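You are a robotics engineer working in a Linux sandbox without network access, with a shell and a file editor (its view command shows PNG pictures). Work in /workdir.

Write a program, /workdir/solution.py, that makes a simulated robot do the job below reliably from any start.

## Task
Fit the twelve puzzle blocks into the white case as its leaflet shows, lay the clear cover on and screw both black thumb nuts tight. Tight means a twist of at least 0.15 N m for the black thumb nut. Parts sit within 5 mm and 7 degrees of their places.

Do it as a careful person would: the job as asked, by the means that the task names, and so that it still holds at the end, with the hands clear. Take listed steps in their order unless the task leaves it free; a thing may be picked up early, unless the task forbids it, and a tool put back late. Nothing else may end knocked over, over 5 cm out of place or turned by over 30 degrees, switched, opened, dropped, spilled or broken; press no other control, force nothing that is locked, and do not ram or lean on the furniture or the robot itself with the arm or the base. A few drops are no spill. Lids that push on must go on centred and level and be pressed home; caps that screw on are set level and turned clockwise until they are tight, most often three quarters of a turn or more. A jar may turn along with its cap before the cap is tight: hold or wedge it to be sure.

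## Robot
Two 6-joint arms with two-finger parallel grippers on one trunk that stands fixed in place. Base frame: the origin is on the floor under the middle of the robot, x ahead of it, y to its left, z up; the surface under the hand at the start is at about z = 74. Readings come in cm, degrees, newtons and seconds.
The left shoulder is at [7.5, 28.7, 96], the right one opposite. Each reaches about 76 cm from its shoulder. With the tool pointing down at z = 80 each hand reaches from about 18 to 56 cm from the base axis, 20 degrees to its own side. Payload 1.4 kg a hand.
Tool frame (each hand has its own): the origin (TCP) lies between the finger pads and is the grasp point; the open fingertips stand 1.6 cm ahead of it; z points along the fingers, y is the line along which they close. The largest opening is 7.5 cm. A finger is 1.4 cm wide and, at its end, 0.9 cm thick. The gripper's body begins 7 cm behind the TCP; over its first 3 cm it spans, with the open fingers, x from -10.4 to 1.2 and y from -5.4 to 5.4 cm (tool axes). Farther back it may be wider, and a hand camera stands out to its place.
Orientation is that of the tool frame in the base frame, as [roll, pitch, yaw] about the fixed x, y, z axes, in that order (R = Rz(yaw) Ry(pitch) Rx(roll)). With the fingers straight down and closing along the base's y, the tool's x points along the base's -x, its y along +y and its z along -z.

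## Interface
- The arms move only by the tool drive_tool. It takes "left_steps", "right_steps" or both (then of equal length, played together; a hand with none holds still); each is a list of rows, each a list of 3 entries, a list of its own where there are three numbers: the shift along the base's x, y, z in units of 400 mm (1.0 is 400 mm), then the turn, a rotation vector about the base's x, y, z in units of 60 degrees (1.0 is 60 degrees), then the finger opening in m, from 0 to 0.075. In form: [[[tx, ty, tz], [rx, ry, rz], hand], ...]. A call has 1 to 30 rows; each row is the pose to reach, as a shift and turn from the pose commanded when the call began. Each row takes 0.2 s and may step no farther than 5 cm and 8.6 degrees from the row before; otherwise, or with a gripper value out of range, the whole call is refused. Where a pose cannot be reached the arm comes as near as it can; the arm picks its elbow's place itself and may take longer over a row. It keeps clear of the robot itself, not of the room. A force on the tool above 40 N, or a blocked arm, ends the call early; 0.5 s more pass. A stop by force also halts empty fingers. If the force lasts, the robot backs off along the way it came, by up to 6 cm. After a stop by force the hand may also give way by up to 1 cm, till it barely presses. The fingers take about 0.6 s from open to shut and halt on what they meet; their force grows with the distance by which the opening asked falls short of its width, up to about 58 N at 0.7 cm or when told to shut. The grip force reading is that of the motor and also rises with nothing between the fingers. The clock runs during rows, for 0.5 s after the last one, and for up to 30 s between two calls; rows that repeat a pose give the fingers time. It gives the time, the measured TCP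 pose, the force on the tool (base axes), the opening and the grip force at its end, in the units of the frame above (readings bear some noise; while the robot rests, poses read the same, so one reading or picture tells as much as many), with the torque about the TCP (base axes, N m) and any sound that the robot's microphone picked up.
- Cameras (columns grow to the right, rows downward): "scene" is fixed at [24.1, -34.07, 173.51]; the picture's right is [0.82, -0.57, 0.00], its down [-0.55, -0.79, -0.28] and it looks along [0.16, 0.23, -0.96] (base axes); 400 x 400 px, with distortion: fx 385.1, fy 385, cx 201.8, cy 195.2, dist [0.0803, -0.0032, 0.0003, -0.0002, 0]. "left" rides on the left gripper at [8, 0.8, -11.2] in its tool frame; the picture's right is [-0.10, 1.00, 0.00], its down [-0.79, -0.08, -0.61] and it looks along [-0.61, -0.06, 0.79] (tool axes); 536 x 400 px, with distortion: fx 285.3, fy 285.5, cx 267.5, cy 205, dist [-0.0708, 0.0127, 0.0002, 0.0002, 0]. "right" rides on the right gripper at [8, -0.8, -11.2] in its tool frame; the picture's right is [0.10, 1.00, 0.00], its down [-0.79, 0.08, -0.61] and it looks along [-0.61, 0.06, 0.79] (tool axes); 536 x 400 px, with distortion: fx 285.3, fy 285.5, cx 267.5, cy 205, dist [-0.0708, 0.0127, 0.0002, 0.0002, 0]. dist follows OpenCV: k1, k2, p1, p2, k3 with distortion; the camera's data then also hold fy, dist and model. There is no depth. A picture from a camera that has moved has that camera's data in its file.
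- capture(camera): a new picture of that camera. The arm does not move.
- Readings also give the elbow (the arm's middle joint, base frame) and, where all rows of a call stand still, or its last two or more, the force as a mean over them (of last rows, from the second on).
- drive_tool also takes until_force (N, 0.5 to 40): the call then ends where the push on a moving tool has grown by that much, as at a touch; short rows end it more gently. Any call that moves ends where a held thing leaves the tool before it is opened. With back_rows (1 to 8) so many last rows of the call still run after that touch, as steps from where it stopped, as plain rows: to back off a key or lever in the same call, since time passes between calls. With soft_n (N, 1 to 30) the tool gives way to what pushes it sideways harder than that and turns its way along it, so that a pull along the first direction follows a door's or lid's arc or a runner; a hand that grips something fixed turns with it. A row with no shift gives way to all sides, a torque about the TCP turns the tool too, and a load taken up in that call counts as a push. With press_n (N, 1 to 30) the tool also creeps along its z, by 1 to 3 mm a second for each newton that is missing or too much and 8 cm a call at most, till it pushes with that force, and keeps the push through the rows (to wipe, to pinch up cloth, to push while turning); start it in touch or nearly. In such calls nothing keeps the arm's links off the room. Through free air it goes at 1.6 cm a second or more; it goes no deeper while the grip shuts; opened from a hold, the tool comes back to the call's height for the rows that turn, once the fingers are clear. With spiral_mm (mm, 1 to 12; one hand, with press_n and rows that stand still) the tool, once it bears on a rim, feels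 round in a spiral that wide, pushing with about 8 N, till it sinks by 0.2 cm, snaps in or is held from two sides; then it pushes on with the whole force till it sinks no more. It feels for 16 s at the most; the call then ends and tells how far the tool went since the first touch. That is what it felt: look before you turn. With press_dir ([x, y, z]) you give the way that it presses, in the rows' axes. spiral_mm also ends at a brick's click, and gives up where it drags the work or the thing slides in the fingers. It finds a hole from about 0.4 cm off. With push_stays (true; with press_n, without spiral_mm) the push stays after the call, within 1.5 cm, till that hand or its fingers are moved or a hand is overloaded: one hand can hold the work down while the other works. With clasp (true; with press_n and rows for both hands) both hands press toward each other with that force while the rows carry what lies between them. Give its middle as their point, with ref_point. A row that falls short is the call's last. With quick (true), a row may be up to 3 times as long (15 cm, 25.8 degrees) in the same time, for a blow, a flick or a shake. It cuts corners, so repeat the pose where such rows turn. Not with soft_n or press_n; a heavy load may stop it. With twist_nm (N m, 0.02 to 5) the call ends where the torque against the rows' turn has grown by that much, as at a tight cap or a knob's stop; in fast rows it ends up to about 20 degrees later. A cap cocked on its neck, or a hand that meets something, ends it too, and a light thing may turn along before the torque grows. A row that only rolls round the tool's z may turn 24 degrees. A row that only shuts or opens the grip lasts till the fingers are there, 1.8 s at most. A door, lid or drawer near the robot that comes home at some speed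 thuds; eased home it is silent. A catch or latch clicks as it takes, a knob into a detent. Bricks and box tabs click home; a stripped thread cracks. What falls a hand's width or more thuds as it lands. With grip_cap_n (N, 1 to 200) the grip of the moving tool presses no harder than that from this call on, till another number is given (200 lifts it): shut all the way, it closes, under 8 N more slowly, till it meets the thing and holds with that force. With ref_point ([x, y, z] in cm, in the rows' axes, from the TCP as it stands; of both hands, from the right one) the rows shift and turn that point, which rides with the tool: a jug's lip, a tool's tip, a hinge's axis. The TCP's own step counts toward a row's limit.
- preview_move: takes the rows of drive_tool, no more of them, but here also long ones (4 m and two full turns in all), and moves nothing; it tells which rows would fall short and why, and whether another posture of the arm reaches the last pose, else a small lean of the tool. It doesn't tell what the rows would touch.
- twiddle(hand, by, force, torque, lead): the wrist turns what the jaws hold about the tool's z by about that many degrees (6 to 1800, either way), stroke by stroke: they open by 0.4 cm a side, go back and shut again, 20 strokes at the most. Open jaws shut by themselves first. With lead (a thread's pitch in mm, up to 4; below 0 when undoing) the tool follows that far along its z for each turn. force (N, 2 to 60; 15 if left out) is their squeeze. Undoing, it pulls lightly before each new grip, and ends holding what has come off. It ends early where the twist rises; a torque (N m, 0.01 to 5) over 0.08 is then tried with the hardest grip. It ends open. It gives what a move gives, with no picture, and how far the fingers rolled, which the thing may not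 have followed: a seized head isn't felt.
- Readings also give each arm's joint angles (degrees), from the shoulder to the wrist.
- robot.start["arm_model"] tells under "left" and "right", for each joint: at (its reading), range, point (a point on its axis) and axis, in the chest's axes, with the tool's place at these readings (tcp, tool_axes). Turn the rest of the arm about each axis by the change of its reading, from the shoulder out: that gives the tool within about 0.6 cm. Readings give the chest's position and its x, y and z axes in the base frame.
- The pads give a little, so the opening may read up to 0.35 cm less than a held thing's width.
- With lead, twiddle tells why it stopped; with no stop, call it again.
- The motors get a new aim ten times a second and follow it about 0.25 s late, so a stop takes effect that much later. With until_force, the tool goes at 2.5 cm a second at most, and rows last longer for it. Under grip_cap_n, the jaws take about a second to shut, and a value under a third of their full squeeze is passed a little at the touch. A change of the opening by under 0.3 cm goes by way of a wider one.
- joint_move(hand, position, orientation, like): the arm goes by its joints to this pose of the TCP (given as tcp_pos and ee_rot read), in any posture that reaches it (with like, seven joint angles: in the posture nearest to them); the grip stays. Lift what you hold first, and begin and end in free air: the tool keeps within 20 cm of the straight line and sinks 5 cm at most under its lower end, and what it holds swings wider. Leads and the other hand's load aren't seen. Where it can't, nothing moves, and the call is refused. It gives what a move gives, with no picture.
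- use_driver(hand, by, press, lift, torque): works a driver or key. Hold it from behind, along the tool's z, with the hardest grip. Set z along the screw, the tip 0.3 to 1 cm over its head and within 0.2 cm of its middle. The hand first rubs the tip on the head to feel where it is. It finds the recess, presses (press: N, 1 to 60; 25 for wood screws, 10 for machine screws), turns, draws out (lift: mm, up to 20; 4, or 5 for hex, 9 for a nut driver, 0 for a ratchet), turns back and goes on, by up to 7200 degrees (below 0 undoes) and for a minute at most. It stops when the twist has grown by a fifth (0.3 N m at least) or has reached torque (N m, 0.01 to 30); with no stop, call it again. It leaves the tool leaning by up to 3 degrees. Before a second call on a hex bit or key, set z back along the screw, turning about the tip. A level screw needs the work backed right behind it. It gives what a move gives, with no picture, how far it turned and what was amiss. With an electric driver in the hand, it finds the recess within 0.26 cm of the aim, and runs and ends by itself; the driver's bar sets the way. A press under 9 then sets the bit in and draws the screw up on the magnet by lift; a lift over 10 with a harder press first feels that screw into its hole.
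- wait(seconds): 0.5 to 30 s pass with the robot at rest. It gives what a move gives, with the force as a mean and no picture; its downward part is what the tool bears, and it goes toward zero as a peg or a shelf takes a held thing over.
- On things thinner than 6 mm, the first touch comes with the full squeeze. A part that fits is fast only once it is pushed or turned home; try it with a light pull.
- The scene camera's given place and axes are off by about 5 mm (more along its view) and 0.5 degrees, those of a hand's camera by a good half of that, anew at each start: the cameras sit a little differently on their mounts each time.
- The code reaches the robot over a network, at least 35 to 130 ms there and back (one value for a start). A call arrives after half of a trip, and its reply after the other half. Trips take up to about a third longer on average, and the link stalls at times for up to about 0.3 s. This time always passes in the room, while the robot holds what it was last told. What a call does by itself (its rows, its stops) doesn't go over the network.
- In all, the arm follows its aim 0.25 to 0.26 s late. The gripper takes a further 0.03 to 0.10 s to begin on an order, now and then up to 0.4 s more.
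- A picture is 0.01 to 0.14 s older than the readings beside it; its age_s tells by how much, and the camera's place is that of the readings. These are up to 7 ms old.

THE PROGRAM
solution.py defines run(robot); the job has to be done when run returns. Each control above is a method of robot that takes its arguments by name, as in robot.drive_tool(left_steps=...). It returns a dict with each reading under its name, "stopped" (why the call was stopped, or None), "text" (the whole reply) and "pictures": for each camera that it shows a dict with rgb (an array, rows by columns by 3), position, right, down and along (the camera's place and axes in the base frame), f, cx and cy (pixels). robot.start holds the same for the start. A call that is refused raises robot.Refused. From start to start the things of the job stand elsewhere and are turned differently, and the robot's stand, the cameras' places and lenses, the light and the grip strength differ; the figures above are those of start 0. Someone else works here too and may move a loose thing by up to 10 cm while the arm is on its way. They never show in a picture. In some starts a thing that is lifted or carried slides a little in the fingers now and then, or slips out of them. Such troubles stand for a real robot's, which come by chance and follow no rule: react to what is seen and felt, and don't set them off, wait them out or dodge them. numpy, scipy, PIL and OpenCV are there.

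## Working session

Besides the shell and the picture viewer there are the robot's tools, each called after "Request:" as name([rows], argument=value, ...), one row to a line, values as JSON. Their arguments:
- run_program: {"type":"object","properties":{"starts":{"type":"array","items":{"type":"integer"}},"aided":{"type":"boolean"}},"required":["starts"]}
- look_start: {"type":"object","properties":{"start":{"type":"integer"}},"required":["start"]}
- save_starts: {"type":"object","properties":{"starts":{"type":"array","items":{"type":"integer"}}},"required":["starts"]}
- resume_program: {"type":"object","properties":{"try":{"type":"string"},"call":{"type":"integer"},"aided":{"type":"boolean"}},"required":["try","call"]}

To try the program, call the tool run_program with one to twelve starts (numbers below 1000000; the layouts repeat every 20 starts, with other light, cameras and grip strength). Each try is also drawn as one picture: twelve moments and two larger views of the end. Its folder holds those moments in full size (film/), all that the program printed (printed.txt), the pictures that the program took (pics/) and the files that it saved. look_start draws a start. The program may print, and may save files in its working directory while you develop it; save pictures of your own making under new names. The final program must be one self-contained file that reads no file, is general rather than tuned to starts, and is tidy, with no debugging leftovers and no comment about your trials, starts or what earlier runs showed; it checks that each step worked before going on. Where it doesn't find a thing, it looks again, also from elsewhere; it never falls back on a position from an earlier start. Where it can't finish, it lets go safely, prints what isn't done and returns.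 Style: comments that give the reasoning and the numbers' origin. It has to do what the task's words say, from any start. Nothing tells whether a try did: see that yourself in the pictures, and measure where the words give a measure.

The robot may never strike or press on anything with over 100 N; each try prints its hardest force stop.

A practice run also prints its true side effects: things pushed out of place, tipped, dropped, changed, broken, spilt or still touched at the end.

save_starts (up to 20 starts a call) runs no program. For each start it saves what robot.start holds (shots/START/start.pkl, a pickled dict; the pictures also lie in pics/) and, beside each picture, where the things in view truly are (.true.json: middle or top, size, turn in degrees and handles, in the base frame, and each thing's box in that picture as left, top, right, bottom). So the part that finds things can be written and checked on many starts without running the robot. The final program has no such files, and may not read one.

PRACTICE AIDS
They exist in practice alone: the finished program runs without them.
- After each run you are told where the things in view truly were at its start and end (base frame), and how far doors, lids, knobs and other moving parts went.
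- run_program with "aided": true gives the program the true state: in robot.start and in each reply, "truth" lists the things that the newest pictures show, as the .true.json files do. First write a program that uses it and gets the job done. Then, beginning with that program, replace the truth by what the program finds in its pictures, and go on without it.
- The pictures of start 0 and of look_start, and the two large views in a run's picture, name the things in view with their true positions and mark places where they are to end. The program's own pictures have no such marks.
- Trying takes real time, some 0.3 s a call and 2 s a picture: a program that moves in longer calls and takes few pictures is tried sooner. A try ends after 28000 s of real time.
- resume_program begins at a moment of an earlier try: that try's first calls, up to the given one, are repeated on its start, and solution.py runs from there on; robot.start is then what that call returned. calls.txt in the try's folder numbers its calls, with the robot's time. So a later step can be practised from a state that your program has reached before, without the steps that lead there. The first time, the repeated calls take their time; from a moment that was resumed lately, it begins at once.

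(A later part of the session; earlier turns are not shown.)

View /workdir/v/a.png

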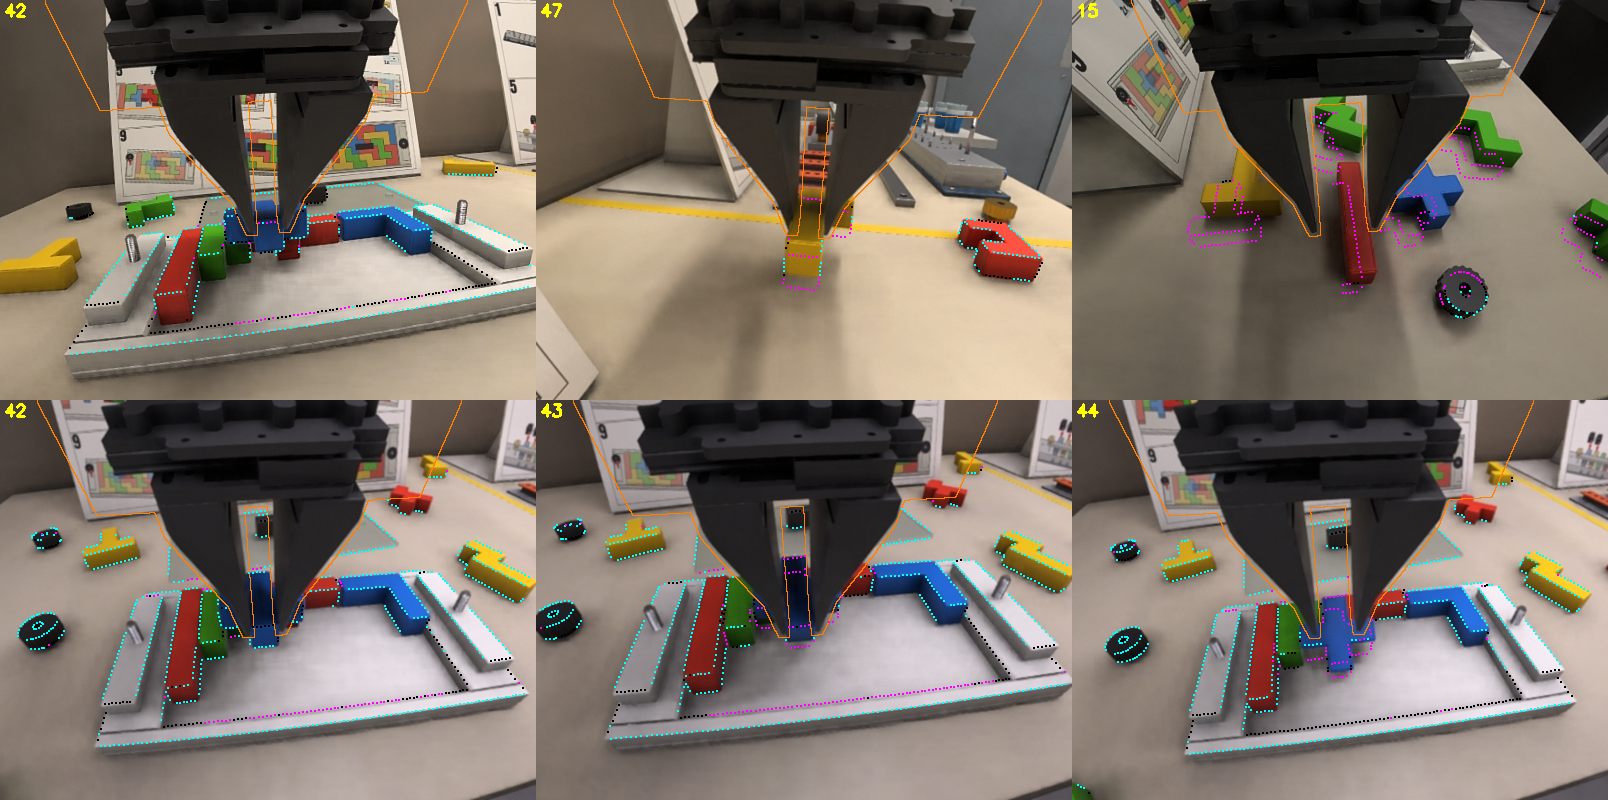

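```bash
cd /workdir; ls; wc -l s/*.py; cat s/a_geom.py s/b_shapes.py
```

```text
__pycache__
an1.py
an10.py
an11.py
an12.py
an13.py
an14.py
an2.py
an3.py
an4.py
an5.py
an5b.py
an6.py
an7.py
an8.py
an9.py
bench.pkl
build.sh
dbg.py
dev.py
ed.py
fing.pkl
fit6.pkl
fit6b.pkl
fit6c.pkl
lg.py
mock.py
mont.py
pics
runs
s
s_bak0
s_bak1
s_bak2
shots
solution.py
src
start0
t1.py
t10.py
t11.py
t12.py
t13.py
t14.py
t1b.py
t2.py
t3.py
t3b.py
t4.py
t5.py
t6.py
t7.py
t8.py
t9.py
tape.pkl
tr.py
v
x
  154 s/a_geom.py
  177 s/b_shapes.py
  368 s/c_vision.py
  274 s/d_world.py
  129 s/e_arm.py
  279 s/f_plan.py
  192 s/g_job.py
 1573 total
"""Fit twelve puzzle blocks into their case, lay the cover on and screw down two thumb nuts.

The blocks have 1 mm of play, while the arms' readings are off by up to a centimetre and several
degrees. So everything is measured with the hand cameras: the edges of known shapes are fitted to
each picture, and one Kalman filter holds both the poses of the things and the errors of the arms.
Each transfer is planned against a collision model, watched, and checked once it is done.

Units are cm, degrees and newtons; only rotation vectors are in radians. A pose is a 4 x 4 matrix.
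"""
import functools
import itertools

import cv2
import numpy as np
from scipy.ndimage import gaussian_filter1d

TABLE = 74.0                        # height of the bench, from the robot's description
UP = np.array([0.0, 0.0, 1.0])
DOWN = np.diag([-1.0, 1.0, -1.0])   # the tool with its fingers straight down


# ------------------------------------------------------------------------------------ geometry

def rx(angle):
    c, s = np.cos(np.radians(angle)), np.sin(np.radians(angle))
    return np.array([[1, 0, 0], [0, c, -s], [0, s, c]])


def ry(angle):
    c, s = np.cos(np.radians(angle)), np.sin(np.radians(angle))
    return np.array([[c, 0, s], [0, 1, 0], [-s, 0, c]])


def rz(angle):
    c, s = np.cos(np.radians(angle)), np.sin(np.radians(angle))
    return np.array([[c, -s, 0], [s, c, 0], [0, 0, 1]])


def pose(rotation, position):
    T = np.eye(4)
    T[:3, :3], T[:3, 3] = rotation, position
    return T


def level(x, y, z, yaw=0.0):
    return pose(rz(yaw), (x, y, z))


def inverse(T):
    return pose(T[:3, :3].T, -T[:3, 3] @ T[:3, :3])


def apply(T, points):
    return points @ T[:3, :3].T + T[:3, 3]


def shifted(T, shift):
    return pose(T[:3, :3], T[:3, 3] + shift)


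def nudged(T, twist):
    """T shifted by twist[:3] and turned about its own origin by twist[3:], in its parent's axes."""
    return pose(cv2.Rodrigues(np.array(twist[3:], float))[0] @ T[:3, :3], T[:3, 3] + twist[:3])


def gap(A, B):
    """The twist that nudges A onto B."""
    R = B[:3, :3] @ A[:3, :3].T
    # OpenCV rounds the tiniest turns to nothing; for those the skew part is exact enough.
    turn = (R - R.T)[[2, 0, 1], [1, 2, 0]] / 2 if R.trace() > 2.9999 else cv2.Rodrigues(R)[0].ravel()
    return np.concatenate([B[:3, 3] - A[:3, 3], turn])


def distance(A, B):
    return np.linalg.norm(A[:3, 3] - B[:3, 3])


def angle_between(A, B):
    return np.degrees(np.linalg.norm(gap(A, B)[3:]))


def bearing(vector):
    return np.degrees(np.arctan2(vector[1], vector[0]))


def heading(T):
    return bearing(T[:3, 0])


def lean(T):
    return np.degrees(np.arccos(np.clip(T[2, 2], -1, 1)))


def wrap(angle, period=360):
    return (angle + period / 2) % period - period / 2


def unit(vectors):
    return vectors / (np.linalg.norm(vectors, axis=-1, keepdims=True) + 1e-12)


def grid(*axes):
    return np.stack(np.meshgrid(*axes, indexing='ij'), -1).astype(float)


# ---------------------------------------------------------------------------------- kinematics

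# Closed form of the chain in robot.start["arm_model"]. The joints are azimuth, shoulder, elbow,
# wrist pitch, wrist yaw and roll. The TCP lies 4.4 cm off the roll axis.
SHOULDERS = {'left': np.array([6.0, 30.0, 96.0]), 'right': np.array([6.0, -30.0, 96.0])}
OFFSET, UPPER_ARM, FOREARM, WRIST, ELBOW_BEND = 2.0, 26.4, 25.224, 7.4, 13.76
TCP_FROM_WRIST = np.array([4.4, 0.0, 16.633])
Q_MIN = np.array([-148.0, -88.0, 20.0, -88.0, -88.0, -118.0])
Q_MAX = np.array([148.0, 118.0, 175.0, 88.0, 88.0, 118.0])


def link_angles(q):
    return np.radians([q[1], q[1] + q[2] - ELBOW_BEND, q[1] + q[2] + q[3]])


def joint_points(side, q):
    """Where the elbow, the wrist's pitch joint and its yaw joint are."""
    angles, lengths = link_angles(q), np.array([UPPER_ARM, FOREARM, WRIST])
    out, up = OFFSET + np.cumsum(lengths * np.sin(angles)), np.cumsum(lengths * np.cos(angles))
    azimuth = np.radians(q[0])
    return SHOULDERS[side] + np.c_[out * np.cos(azimuth), out * np.sin(azimuth), up]


def forward(side, q):
    R = rz(q[0]) @ ry(q[1] + q[2] + q[3]) @ rx(q[4]) @ rz(q[5])
    return pose(R, joint_points(side, q)[2] + R @ TCP_FROM_WRIST)


def backward(side, T):
    """Joint angles for a tool pose. Beyond reach the elbow comes out straight, under its limit."""
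    wrist = T[:3, 3] - T[:3, :3] @ TCP_FROM_WRIST - SHOULDERS[side]
    azimuth = bearing(wrist)
    M = rz(-azimuth) @ T[:3, :3]
    pitch = np.arctan2(M[0, 2], M[2, 2]) % (2 * np.pi)
    out = np.hypot(*wrist[:2]) - OFFSET - WRIST * np.sin(pitch)
    up = wrist[2] - WRIST * np.cos(pitch)
    elbow = np.arccos(np.clip((out ** 2 + up ** 2 - UPPER_ARM ** 2 - FOREARM ** 2)
                              / (2 * UPPER_ARM * FOREARM), -1, 1))
    shoulder = np.arctan2(out, up) - np.arctan2(FOREARM * np.sin(elbow),
                                                UPPER_ARM + FOREARM * np.cos(elbow))
    shoulder, elbow, pitch = np.degrees([shoulder, elbow, pitch]) + [0, ELBOW_BEND, 0]
    return np.array([azimuth, shoulder, elbow, pitch - shoulder - elbow,
                     np.degrees(np.arcsin(np.clip(-M[1, 2], -1, 1))), bearing([M[1, 1], M[1, 0]])])


def joint_margin(q):
    return np.minimum(q - Q_MIN, Q_MAX - q).min()


# -------------------------------------------------------------------------------------- shapes
# All sizes were measured in hand camera pictures. A shape's origin is the middle of its underside.

RED, YELLOW, GREEN, BLUE, WHITE, BLACK, GLASS, BENCH, HAND = range(9)
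TINTS = np.array([[190, 50, 38], [200, 160, 30], [75, 145, 35], [35, 85, 165], [200, 197, 192],
                  [40, 40, 40], [130, 135, 110], [185, 168, 143]], float)

# The leaflet's view from above, far row first, and the order of its steps. The blocks go by their
# usual pentomino letters.
LAYOUT = ['IPPYYYYVVV',
          'IPPXYLLLLV',
          'IPXXXFZZLV',
          'ITWXFFFZUU',
          'ITWWNNFZZU',
          'TTTWWNNNUU']
ORDER = 'IPVYXLZFTUNW'
COLOURS = dict(I=RED, Y=RED, F=RED, U=RED, L=YELLOW, T=YELLOW, N=YELLOW,
               P=GREEN, Z=GREEN, W=GREEN, X=BLUE, V=BLUE)
CELL, BLOCK_HEIGHT = 1.6, 1.8
INSET = 0.075       # a block's edge shows this far inside its cells: half the play, and a bevel
CHAMFER = 0.22      # lead-in round a block's underside
FLOOR, WALL, BOSS, STUD_TOP = 0.6, 1.4, 2.45, 3.9       # heights in the case
STUD_X = 9.8
PLATE, HANDLE_TOP = 0.45, 2.22                           # heights on the cover
NUT_RADIUS, NUT_HEIGHT = 1.27, 1.55


def rectangle(x0, x1, y0, y1):
    return np.array([[x0, y0], [x1, y0], [x1, y1], [x0, y1]], float)


def circle(radius, n):
    angles = np.arange(n) * 2 * np.pi / n
    return radius * np.c_[np.cos(angles), np.sin(angles)]


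def prism_edges(outline, bottom, top, colour, rim_only=False):
    """Edges of a prism with an anticlockwise outline (clockwise for a hole).

    An edge is (start, end, the normals of its two faces, the ways across those faces), and a colour.
    """
    edges = []
    points = np.c_[outline, np.zeros(len(outline))]
    for a, b, c in zip(points, np.roll(points, -1, 0), np.roll(points, -2, 0)):
        along, onward = unit(b - a), unit(c - b)
        out = np.cross(along, UP)
        side = (top - bottom) * UP
        edges.append([a + top * UP, b + top * UP, UP, out, -out, -side])
        if not rim_only:
            edges.append([a + bottom * UP, b + bottom * UP, out, -UP, side, -out])
            if onward @ out < 0:
                edges.append([b + bottom * UP, b + top * UP, out, np.cross(onward, UP),
                              -along, onward])
    return [(edge, colour) for edge in edges]


class Shape:
    """Boxes (low and high corner) that hide and hit other things, and edges to fit in pictures."""

    def __init__(self, colour, boxes, edges=(), period=360, is_round=False):
        self.colour, self.period, self.is_round = colour, period, is_round
        self.boxes = np.array(boxes, float)
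        self.edges = np.array([edge for edge, _ in edges]).reshape(-1, 6, 3)
        self.edge_colours = np.array([colour for _, colour in edges])
        self.low, self.high = self.boxes[:, 0].min(0), self.boxes[:, 1].max(0)
        self.radius = np.linalg.norm(np.maximum(-self.low, self.high)[:2])
        if is_round:
            self.radius = self.high[0]
            self.hulls = [np.array([[*p, z] for p in circle(box[1, 0], 16) for z in box[:, 2]])
                          for box in self.boxes]
        else:
            self.hulls = [grid(*box.T).reshape(-1, 3) for box in self.boxes]
        self.corners = np.vstack(self.hulls)

    def distances(self, points):
        """How far points in the shape's own frame are from it; negative inside."""
        middle, half = self.boxes.mean(1), np.diff(self.boxes, axis=1)[:, 0] / 2
        beyond = np.abs(points[:, None] - middle) - half
        if self.is_round:
            beyond[..., 0] = np.linalg.norm(points[:, None, :2], axis=2) - half[:, 0]
            beyond[..., 1] = -np.inf
        return (np.linalg.norm(np.maximum(beyond, 0), axis=2) + np.minimum(beyond.max(2), 0)).min(1)


class Block(Shape):
    def __init__(self, letter):
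        cells = np.array([[column - 4.5, 2.5 - row] for row, line in enumerate(LAYOUT)
                          for column, c in enumerate(line) if c == letter])
        middle = (cells.min(0) + cells.max(0)) / 2
        cells -= middle
        filled = {tuple(cell) for cell in cells}
        self.cells = cells * CELL
        self.home = level(*middle * CELL, FLOOR)        # its place in the case
        self.outline = self.walk_round(filled)
        spans = [(a, b) for a in cells for b in cells if (a <= b).all()
                 and ((cells >= a) & (cells <= b)).all(1).sum() == np.prod(b - a + 1)]
        largest = [(a, b) for a, b in spans
                   if sum((c <= a).all() and (d >= b).all() for c, d in spans) == 1]
        half = CELL / 2 - INSET
        boxes = [[[*(a * CELL - half), CHAMFER], [*(b * CELL + half), BLOCK_HEIGHT]]
                 for a, b in largest]
        period = (90 if filled == {(-y, x) for x, y in filled} else
                  180 if filled == {(-x, -y) for x, y in filled} else 360)
        colour = COLOURS[letter]
        super().__init__(colour, boxes, prism_edges(self.outline, CHAMFER, BLOCK_HEIGHT, colour),
                         period)

    @staticmethod
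    def walk_round(filled):
        ways = {}
        for x, y in filled:
            for dx, dy in (1, 0), (0, 1), (-1, 0), (0, -1):
                if (x + dx, y + dy) not in filled:
                    ways[x + (dx + dy) / 2, y + (dy - dx) / 2] = np.array([-dy, dx])
        point, last, outline = np.array(min(ways)), np.array([0, -1]), []
        for _ in ways:
            way = ways[tuple(point)]
            if (way != last).any():
                inward = np.array([-way[1] - last[1], way[0] + last[0]])
                outline.append(point * CELL + INSET * inward)
            point, last = point + way, way
        return np.array(outline)


def case_shape():
    x, y, inner_x, inner_y = 10.97, 5.56, 8.05, 4.85
    boxes = [[[-x, -y, 0], [x, y, FLOOR]]]
    edges = (prism_edges(rectangle(-x, x, -y, y), 0, WALL, WHITE, True)
             + prism_edges(rectangle(-inner_x, inner_x, -inner_y, inner_y)[::-1], 0, WALL, WHITE,
                           True))
    for s in -1, 1:
        boxes += [np.sort(np.array(box) * [s, s, 1], axis=0) for box in (
            [[-x, inner_y, 0], [x, y, WALL]], [[inner_x, -y, 0], [x, y, WALL]],
            [[9.1, -3.97, 0], [10.77, 3.97, BOSS]],
            [[STUD_X - 0.3, -0.3, 0], [STUD_X + 0.3, 0.3, STUD_TOP]])]
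        edges += prism_edges(s * rectangle(9.1, 10.77, -3.97, 3.97), 0, BOSS, WHITE, True)
    return Shape(WHITE, boxes, edges, 180)


BLOCKS = {letter: Block(letter) for letter in ORDER}
CASE = case_shape()
HANDLE_X, HANDLE_Y = 2.16, 0.67
# The cover's boxes hold only its handle, since the clear plate hides nothing.
COVER = Shape(BLACK, [[[-HANDLE_X, -HANDLE_Y, PLATE], [HANDLE_X, HANDLE_Y, HANDLE_TOP]]],
              prism_edges(rectangle(-HANDLE_X, HANDLE_X, -HANDLE_Y, HANDLE_Y), PLATE, HANDLE_TOP,
                          BLACK)
              + prism_edges(rectangle(-11, 11, -5.4, 5.4), 0.07, PLATE, GLASS), 180)
COVER_PLATE = Shape(GLASS, [[[-11, -5.4, 0], [11, 5.4, PLATE]]])
NUT_DISC = 0.56     # the knurled disc stands on a narrower hub
NUT = Shape(BLACK, [[[-NUT_RADIUS, -NUT_RADIUS, NUT_DISC], [NUT_RADIUS, NUT_RADIUS, NUT_HEIGHT]]],
            prism_edges(circle(NUT_RADIUS, 24), NUT_DISC, NUT_HEIGHT, BLACK)
            + prism_edges(circle(0.32, 10)[::-1], 0, NUT_HEIGHT, BLACK, True), is_round=True)

# The leaflet is 42 cm wide and leans back by 18 degrees. It is given in that leaning frame, from
# the middle of its foot. Its left and right edges are taken to run on to the wall.
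LEAFLET_LEAN = 18
LEAFLET = Shape(WHITE, [[[0, -21, 0], [14, 21, 36]]])
# The bench's frame has its origin level with that foot, 35.5 cm left of the yellow tape: midway
# between the tape and the bench's left edge. The next job's leaflet and parts lie beyond the tape.
TAPE_Y = -35.5
NEXT_LEAFLET = Shape(WHITE, [[[1, -90, 0], [14, -38, 45]]])
ROOM = Shape(BENCH, [[[16, -99, 0], [30, 99, 99]], [[-45, 47, -9], [30, 60, 99]],    # wall, rack
                     [[-35, -99, 0], [16, -38.3, 1.8]], [[-35, -99, 0], [16, -44, 8]]])

# Cross sections of a finger from its tip up: tool z, x from, x to, thickness.
TIP = 1.6
FINGER = np.array([[TIP, -0.49, 0.57, 0.27], [0.54, -1.52, 0.57, 0.47], [-1.12, -2.61, 0.57, 0.75],
                   [-4.06, -4.54, 0.6, 1.97], [-5.2, -5.4, 0.6, 2.4], [-7.0, -6.7, 0.8, 2.4]])
PALM = np.array([[-9.0, -4.8, -11.0], [0.7, 4.8, -6.3]])


def finger_sections(opening):
    """Corners of the sections in the tool frame, by finger, section and corner."""
    return np.array([[[[x, s * (opening / 2 + y), z] for x in (x0, x1) for y in (0, thickness)]
                      for z, x0, x1, thickness in FINGER] for s in (-1, 1)])
```

```bash
cd /workdir; cat s/c_vision.py
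```

```text
# -------------------------------------------------------------------------------------- vision

class View:
    """One picture of a hand camera, with each pixel sorted by its colour."""

    def __init__(self, picture, arm):
        self.arm, self.opening = arm, arm.opening
        self.rgb = picture['rgb']
        self.size = np.array(self.rgb.shape[1::-1])
        self.focal = np.array([picture['f'], picture['fy']])
        self.centre = np.array([picture['cx'], picture['cy']])
        self.lens = np.array(picture['dist'], float)
        self.q = backward(arm.side, read_camera(picture) @ inverse(arm.told_mount))
        # The limits of saturation are those of a pixel that is half paint and half bench; the bench
        # itself stays under 0.4 and yellowish, whatever the colour cast.
        hue, saturation, value = cv2.split(cv2.cvtColor(self.smooth() / 255, cv2.COLOR_RGB2HSV))
        hue = (hue + 30) % 360 - 30
        self.label = np.where(value < 0.3, BLACK, BENCH).astype(np.uint8)
        for colour, (low, high, least) in enumerate([(-15, 20, 0.52), (30, 62, 0.52),
                                                     (76, 130, 0.44), (195, 240, 0.33)]):
            self.label[(hue > low) & (hue < high) & (saturation > least)
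                       & (saturation * value > 0.09)] = colour
        self.tints = TINTS.copy()
        for colour in range(4):
            core = cv2.erode(np.uint8(self.label == colour), np.ones((5, 5))) > 0
            if core.sum() > 100:
                self.tints[colour] = np.median(self.rgb[core], 0)

    def smooth(self):
        return cv2.GaussianBlur(self.rgb.astype(np.float32), (0, 0), 0.7)

    def project(self, points):
        """Pixels of points in the camera's frame, with OpenCV's model of distortion."""
        x = points[..., :2] / np.maximum(points[..., 2:], 1e-3)
        squares = np.minimum(x * x, 2.5)        # the polynomial folds back far outside the picture
        r = squares.sum(-1, keepdims=True)
        k = self.lens
        return (x * (1 + k[0] * r + k[1] * r * r) + 2 * x[..., :1] * x[..., 1:] * k[2:4]
                + (r + 2 * squares) * k[[3, 2]]) * self.focal + self.centre

    def rays(self, pixels):
        rays = np.c_[(pixels - self.centre) / self.focal, np.ones(len(pixels))]
        for _ in range(4):
            rays[:, :2] += (pixels - self.project(rays)) / self.focal
        return rays

    def gradients(self, points, normals):
        """How many pixels along the normals the points move for each cm in the camera's frame."""
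        pixels = self.project(points)
        return np.stack([((self.project(points + step) - pixels) * normals).sum(1) / 1e-3
                         for step in np.eye(3) * 1e-3], 1)

    def labels_at(self, pixels):
        return sample(self.label, pixels, cv2.INTER_NEAREST, HAND)

    def silhouette(self, hulls, grow=0):
        """Mask of convex sets of points in the camera's frame."""
        mask = np.zeros(self.label.shape, np.uint8)
        for hull in hulls:
            if hull[:, 2].min() > 1:
                fill_hull(mask, self.project(hull).clip(-2000, 2000))
        return cv2.dilate(mask, np.ones((2 * grow + 1, 2 * grow + 1))) > 0

    def hide_hand(self):
        sections = finger_sections(self.opening)
        hulls = [finger[i:i + 2].reshape(-1, 3) for finger in sections
                 for i in range(len(FINGER) - 1)] + [grid(*PALM.T).reshape(-1, 3)]
        to_camera = inverse(self.arm.mount)
        self.label[self.silhouette([apply(to_camera, hull) for hull in hulls], 2)] = HAND

    def blueness(self):
        rgb = self.smooth() + 1
        return np.log(rgb[..., 2] / rgb[..., 0])

    def likeness(self, colour):
        """Image of how well each pixel suits a colour: 1 yes, -1 no, 0 hidden by the hand."""
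        suits = self.label == colour
        if colour > BLUE:
            value, bluer = self.smooth().max(2), self.blueness() - self.arm.bench_blueness
            bench = value[(self.label == BENCH) & (np.abs(bluer) < 0.05)]
            value /= np.percentile(bench, 70) if len(bench) > 2000 else 170
            # White is some 15 % bluer than the beige bench; the floor is too, but far darker.
            # Gloss lifts black to at most half the brightness of the bench.
            suits = (self.label > BLUE) & ((bluer > 0.08) & (value > 0.75) if colour == WHITE
                                           else value < 0.55)
        return np.where(self.label == HAND, 0, np.where(suits, 1, -1)).astype(np.float32)


def read_camera(picture):
    u, _, vt = np.linalg.svd(np.c_[picture['right'], picture['down'], picture['along']])
    return pose(u @ vt, picture['position'])


def sample(image, pixels, mode=cv2.INTER_LINEAR, outside=0):
    pixels = pixels.astype(np.float32).clip(-1e4, 1e4)
    return cv2.remap(image, pixels[..., 0], pixels[..., 1], mode, borderValue=outside)


def fill_hull(mask, points):
    hull = cv2.convexHull(np.round(points * 8).astype(np.int32))
    cv2.fillConvexPoly(mask, hull, 1, shift=3)


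def cast(bodies, rays):
    """Depth and number of the body that each ray hits. A body is a shape and its camera pose."""
    depth, which = np.full(len(rays), np.inf), np.full(len(rays), -1)
    for i, (shape, T) in enumerate(bodies):
        origin, ways = -T[:3, 3] @ T[:3, :3], rays @ T[:3, :3] + 1e-12
        a, b = (shape.low - origin) / ways, (shape.high - origin) / ways
        near = np.nonzero(np.minimum(a, b).max(1) <= np.maximum(a, b).min(1))[0]
        ways = ways[near]
        for low, high in shape.boxes:
            a, b = (low - origin) / ways, (high - origin) / ways
            enter, leave = np.minimum(a, b), np.maximum(a, b)
            if shape.is_round:
                squared = (ways[:, :2] ** 2).sum(1)
                middle = -ways[:, :2] @ origin[:2] / squared
                chord = middle ** 2 - (origin[:2] @ origin[:2] - high[0] ** 2) / squared
                half = np.sign(chord) * np.sqrt(np.abs(chord))
                enter[:, 0], leave[:, 0] = middle - half, middle + half
            enter = enter.max(1)
            hit = (enter <= leave.min(1)) & (enter > 0) & (enter < depth[near])
            depth[near[hit]], which[near[hit]] = enter[hit], i
    return depth, which


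class Edges:
    """Points every 4 pixels along the visible edges of some bodies, and where the picture has them.

    Each point has its body's number, its place in the camera's frame, a normal in the picture that
    points into its face, the offset along it at which an edge was found, and a weight (0: none).
    """

    def __init__(self, view, bodies, screens, up, reach):
        self.view = view
        self.lay_out(bodies, screens, up)
        self.offset = self.weight = self.telling = None
        if len(self.body):
            self.measure(reach)

    def lay_out(self, bodies, screens, up):
        view = self.view
        body = np.concatenate([np.full(len(s.edges), i) for i, (s, _) in enumerate(bodies)])
        colour = np.concatenate([s.edge_colours for s, _ in bodies])
        curved = np.array([s.is_round for s, _ in bodies])[body]
        edges = np.vstack([s.edges @ T[:3, :3].T + np.outer([1, 1, 0, 0, 0, 0], T[:3, 3])
                           for s, T in bodies])
        # An edge with one face in view is an outline. With two it is a crease, which shows only
        # where one of them faces up into the light and the other does not.
        faces = np.einsum('nfi,ni->nf', edges[:, 2:4], edges[:, 0]) < 0
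        upward = edges[:, 2:4] @ up
        crease = faces.all(1)
        second = np.where(crease, upward[:, 1] > upward[:, 0], faces[:, 1])
        inward = np.where(second[:, None], edges[:, 5], edges[:, 4])
        usable = faces.any(1) & (edges[:, :2, 2].max(1) > 4)
        usable &= ~crease | (np.abs(upward[:, 0] - upward[:, 1]) > 0.5) & (colour != GLASS)
        start, span = edges[:, 0], edges[:, 1] - edges[:, 0]
        middle = start + span / 2
        length = 10 * np.linalg.norm(view.project(middle + span / 10) - view.project(middle), axis=1)
        length = np.clip(length, 1e-3, 400)
        end = np.where(curved, 0, 2.5)          # corners are blurred, so they are left out
        count = np.where(usable, np.ceil((length - 2 * end - 1) / 4), 0).clip(0).astype(int)
        e = np.repeat(np.arange(len(edges)), count)
        k = np.arange(len(e)) - np.repeat(np.cumsum(count) - count, count)
        share = (end[e] + (k + 0.5) / count[e] * (length - 2 * end)[e]) / length[e]
        place = start[e] + span[e] * share[:, None]
        pixel = view.project(place)
        inside = (place[:, 2] > 4) & (pixel > 4).all(1) & (pixel < view.size - 5).all(1)
        e, place, pixel = e[inside], place[inside], pixel[inside]
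        self.body = body[e]
        if not len(e):
            return
        normal = unit(view.project(place + 0.01 * unit(span[e])) - pixel)[:, ::-1] * [-1, 1]
        breadth = 100 * ((view.project(place + 0.01 * inward[e]) - pixel) * normal).sum(1)
        normal *= np.sign(breadth + 1e-12)[:, None]
        beside = pixel[:, None] + np.array([0, 2.5, -2.5])[:, None] * normal[:, None]
        rays = view.rays(beside.reshape(-1, 2))
        rays[::3] = place / place[:, 2:]
        depth, which = (a.reshape(-1, 3) for a in cast(bodies + screens, rays))
        own = which == self.body[:, None]
        clear = depth > place[:, 2:] - 0.03
        keep = clear[:, 0] & (clear | own).all(1) & (own[:, 2] | ~crease[e])
        keep &= (view.labels_at(beside) != HAND).all(1)
        keep &= (np.abs(breadth) > 4) | (colour[e] == GLASS)        # or it blurs into the next edge
        behind = np.array([s.colour for s, _ in bodies + screens] + [BENCH])[which[:, 2]]
        # The clear plate shows only against the bench, and a colour against itself only as a lit
        # face against a shaded one.
        keep &= (colour[e] != GLASS) | (which[:, 1:] < 0).all(1)
        keep &= (colour[e] != behind) | (np.where(second, upward[:, 1], upward[:, 0])[e] > 0.7)
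        self.body, self.place, self.pixel, self.normal, self.colour, self.behind = (
            a[keep] for a in (self.body, place, pixel, normal, colour[e], behind))

    def measure(self, reach):
        view, colour, behind = self.view, self.colour, self.behind
        steps = np.arange(-reach - 3, reach + 3.01, 0.5)
        line = self.pixel[:, None] + steps[None, :, None] * self.normal[:, None]
        across = self.normal[:, None, ::-1] * [-1, 1]
        rgb = view.rgb.astype(np.float32)
        profile = sum(sample(rgb, line + k * across) for k in (-1.2, 0, 1.2)) / 3
        # Each edge is sought in a mix of the channels that rises toward its face. For paint that
        # is the part of its colour which the background lacks, so shadows make no edge.
        tint, other = view.tints[colour], unit(view.tints[behind])
        mix = tint - (tint * other).sum(1, keepdims=True) * other
        mix[colour == WHITE] = np.where((behind == BLUE)[colour == WHITE, None], [1, 0, 0], UP)
        mix[colour == BLACK] = -1
        mix[colour == GLASS] = [-1, 0.9, 0]
        alike = (colour == behind) & (colour != WHITE)
        mix[alike] = tint[alike]
        rise = 2 * gaussian_filter1d(np.einsum('nsc,nc->ns', profile, unit(mix)), 1.2, order=1)
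        k = np.arange(5, len(steps) - 5)
        labels, value = view.labels_at(line), profile.max(2)
        inner, outer = labels[:, k + 5], labels[:, k - 5]
        colour, behind, alike = colour[:, None], behind[:, None], alike[:, None]
        fits = np.select(
            [colour <= BLUE, colour == WHITE, colour == GLASS],
            [(inner == colour) & ((outer == colour) == alike),
             (inner == BENCH) & ((outer > BLUE) | (behind <= BLUE)),
             (inner == BENCH) & (outer == BENCH)],
            (inner > BLUE) & np.where(alike, value[:, k + 5] < 120,
                                      value[:, k + 5] < 0.7 * value[:, k - 5]))
        peak = (rise[:, k] >= rise[:, k - 1]) & (rise[:, k] > rise[:, k + 1]) & (rise[:, k] > 2.5)
        score = np.where(peak & fits & (inner != HAND) & (outer != HAND),
                         np.sqrt(np.abs(rise[:, k])) * np.exp(-0.5 * (steps[k] / reach) ** 2), 0)
        rows, best = np.arange(len(score)), k[score.argmax(1)]
        self.offset = steps[best] + 0.5 * vertex(*(rise[rows, best + i] for i in (-1, 0, 1)))
        self.weight = (score.max(1) > 0) * np.clip(rise[rows, best] / 8, 0, 1)
        # A point that is not found speaks against its body, unless it cannot be expected to show:
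        # a crease, the clear plate, or black on black.
        middle = len(steps) // 2
        self.telling = ~alike[:, 0] & ((self.weight > 0) | (self.colour != GLASS) & (
            (self.colour != BLACK) | (value[:, middle - 8:middle + 8].max(1) > 90)))


def vertex(before, at, after):
    """Where the parabola through three samples peaks, in steps from the middle one."""
    return 0.5 * np.clip((before - after) / np.minimum(before - 2 * at + after, -1e-6), -1, 1)


def fit_mount(views, told):
    """The camera's true pose on the gripper, from the outline of the empty fingers.

    It is told some 3 mm off, which would go straight into every grasp.
    """
    chain = np.array([[-3.88, 0, -3.06], [-1.52, 0, 0.54], [-0.49, 0, TIP], [0.57, 0, TIP],
                      [0.57, 0.27, TIP], [0.57, 0.75, -1.12], [0.6, 1.97, -4.06]])
    outline = np.vstack([np.hstack([a + (b - a) * (np.arange(n)[:, None] + 0.5) / n,
                                    np.tile(b - a, (n, 1))])
                         for a, b, n in zip(chain, chain[1:], (10, 3, 2, 1, 10, 10))])

    def outline_in(view, mount):
        points = np.vstack([(outline[:, :3] + [0, view.opening / 2, 0]) * [1, s, 1] for s in (1, -1)])
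        ways = np.vstack([outline[:, 3:] * [s, 1, s] for s in (1, -1)])
        points, ways = apply(inverse(mount), points), ways @ mount[:3, :3]
        pixels = view.project(points)
        return points, pixels, unit(view.project(points + 0.01 * ways) - pixels)[:, ::-1] * [-1, 1]

    shifts = grid(*[np.arange(-1.05, 1.06, 0.15)] * 3).reshape(-1, 3)
    score = -0.02 * len(views) * (shifts ** 2).sum(1)
    for view in views:
        points, _, normals = outline_in(view, told)
        pixels = view.project(points - (shifts @ told[:3, :3])[:, None])
        dark = np.float32(view.label == BLACK)
        score += (sample(dark, pixels + 2.5 * normals) - sample(dark, pixels - 2.5 * normals)).mean(1)
    # Unknowns: the mount's twist, and how far blur makes dark things look thinner (pixels).
    x = np.r_[shifts[score.argmax()], np.zeros(4)]
    prior = np.diag(np.array([0.3, 0.3, 0.3, 0.005, 0.005, 0.005, 0.3]) ** -2.0)
    for reach in 6, 4, 3, 2, 2:
        mount, H, b = nudged(told, x[:6]), prior.copy(), -prior @ x
        for view in views:
            points, pixels, normals = outline_in(view, mount)
            steps = np.arange(-reach - 3, reach + 3.01, 0.5)
            value = sample(np.float32(view.rgb.max(2)),
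                           pixels[:, None] + steps[None, :, None] * normals[:, None])
            fall = -2 * gaussian_filter1d(value, 1.0, order=1)
            rows, best = np.arange(len(fall)), 6 + fall[:, 6:-6].argmax(1)
            offset = steps[best] + 0.5 * vertex(*(fall[rows, best + i] for i in (-1, 0, 1))) - x[6]
            weight = ((fall[rows, best] > 12) & (value[rows, best + 5] < 80)) \
                / (1 + (offset / (0.3 * reach)) ** 2)
            g = view.gradients(points, normals) @ mount[:3, :3].T
            J = np.c_[-g, -np.cross(points @ mount[:3, :3].T, g), np.ones(len(g))]
            H, b = H + J.T @ (weight[:, None] * J), b + J.T @ (weight * offset)
        x = x + np.linalg.solve(H, b)
    return nudged(told, x[:6])


def find_bench(views, case):
    """The frames of the leaflet and of the bench, from the white paper and the yellow tape."""
    slope = ry(LEAFLET_LEAN)[:, 2]

    def contrast(mask_of, inside, outside):
        total = 0
        for view in views:
            to_camera = inverse(view.arm.true_pose(view.q, view.arm.errors) @ view.arm.mount)
            mask = np.float32(np.where(view.label == HAND, np.nan, mask_of(view)))
            a, b = (sample(mask, view.project(apply(to_camera, np.hstack(points))), outside=np.nan)
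                    for points in (inside, outside))
            total = total + np.nansum(a - b, 1)
        return total

    def white(view):
        return view.blueness() > view.arm.bench_blueness + 0.07

    xs, ys = case[0, 3] + np.arange(16, 33, 0.2), case[1, 3] + np.arange(-14, 14, 0.2)
    foot = grid(xs, case[1, 3] + np.arange(-14, 15), [TABLE])[:, :, 0]
    x = xs[contrast(white, [foot + (0.5 + d) * slope for d in (0.4, 1, 2)],
                    [foot - [d, 0, 0] for d in (0.4, 1, 2)]).argmax()]
    middle = grid([x], ys, [TABLE])[0] + np.arange(1, 16, 0.5)[:, None] * slope
    y = ys[contrast(white, [middle + [0, d, 0] for d in (20, 20.6, -20, -20.6)],
                    [middle + [0, d, 0] for d in (22, 21.4, -22, -21.4)]).argmax()]
    ys = y + np.arange(-8, 8, 0.2)
    tape = grid(x + np.arange(-32, 8, 0.5), ys + TAPE_Y, [TABLE])[:, :, 0].swapaxes(0, 1)
    middle = ys[contrast(lambda view: view.label == YELLOW, [tape + [0, d, 0] for d in (0.3, -0.3)],
                         [tape + [0, d, 0] for d in (1.3, -1.3)]).argmax()]
    return level(x, y, TABLE), level(x, middle, TABLE)


def match(view, camera, likeness, shapes, middle, reach, pixel_size):
    """The best (score up to 1, shape, pose) for some shapes lying flat within reach of middle.

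    The picture is laid onto the plane of the shapes' tops and compared with their silhouettes:
    the inside has to have the colour, and a band of 3 pixels round it should not.
    """
    eye, plane = camera[:3, 3], middle[2] + min(shapes[0].high[2], BLOCK_HEIGHT)
    half = int((max(shape.radius for shape in shapes) + 2.5) / pixel_size)
    slack = int(reach / pixel_size)
    axis = np.arange(-half - slack, half + slack + 1) * pixel_size
    points = grid(middle[0] + axis, middle[1] + axis, [plane])[:, :, 0]
    patch = sample(likeness, view.project(apply(inverse(camera), points)))
    band = cv2.getStructuringElement(cv2.MORPH_ELLIPSE, (7, 7))

    def place(shape, yaw):
        T, mask = level(*middle, yaw), np.zeros((2 * half + 1,) * 2, np.uint8)
        for hull in shape.hulls:
            rays = apply(T, hull) - eye
            spots = eye + rays * (plane - eye[2]) / rays[:, 2:] - middle
            fill_hull(mask, spots[:, 1::-1] / pixel_size + half)
        template = np.float32(1.5 * mask - 0.5 * cv2.dilate(mask, band))
        scores = cv2.matchTemplate(patch, template / np.abs(template).sum(), cv2.TM_CCORR)
        _, score, _, (j, i) = cv2.minMaxLoc(scores)
        return score, shape, shifted(T, [(i - slack) * pixel_size, (j - slack) * pixel_size, 0])

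    def best(tries):
        return max((place(*pair) for pair in tries), key=lambda hit: hit[0])

    def turned(shape):
        if shape.is_round:
            return place(shape, 0)
        step = 6 if shape is CASE else 18
        yaw = heading(best((shape, yaw) for yaw in range(0, shape.period, step))[2])
        return best((shape, yaw + step * k / 4) for k in range(-2, 3))

    return max(map(turned, shapes), key=lambda hit: hit[0])


def blobs(view, camera, mask, height, whole_only):
    """Middles (on the plane at that height) and areas in cm^2 of the patches in a mask."""
    count, numbers, stats, middles = cv2.connectedComponentsWithStats(np.uint8(mask))
    rim = cv2.dilate(np.uint8(view.label == HAND), np.ones((3, 3)), borderValue=1) > 0
    cut = set(numbers[rim].tolist()) if whole_only else ()
    for number, area, pixel in zip(range(count), stats[:, cv2.CC_STAT_AREA], middles):
        if number and area > 40 and number not in cut:
            ray = camera[:3, :3] @ view.rays(pixel[None])[0]
            # Flatter than 22 degrees, the sides of a thing hide too much of its outline.
            if unit(ray)[2] < -0.37:
                depth = (height - camera[2, 3]) / ray[2]
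                yield camera[:3, 3] + depth * ray, area * (depth / view.focal[0]) ** 2 / -ray[2]
```

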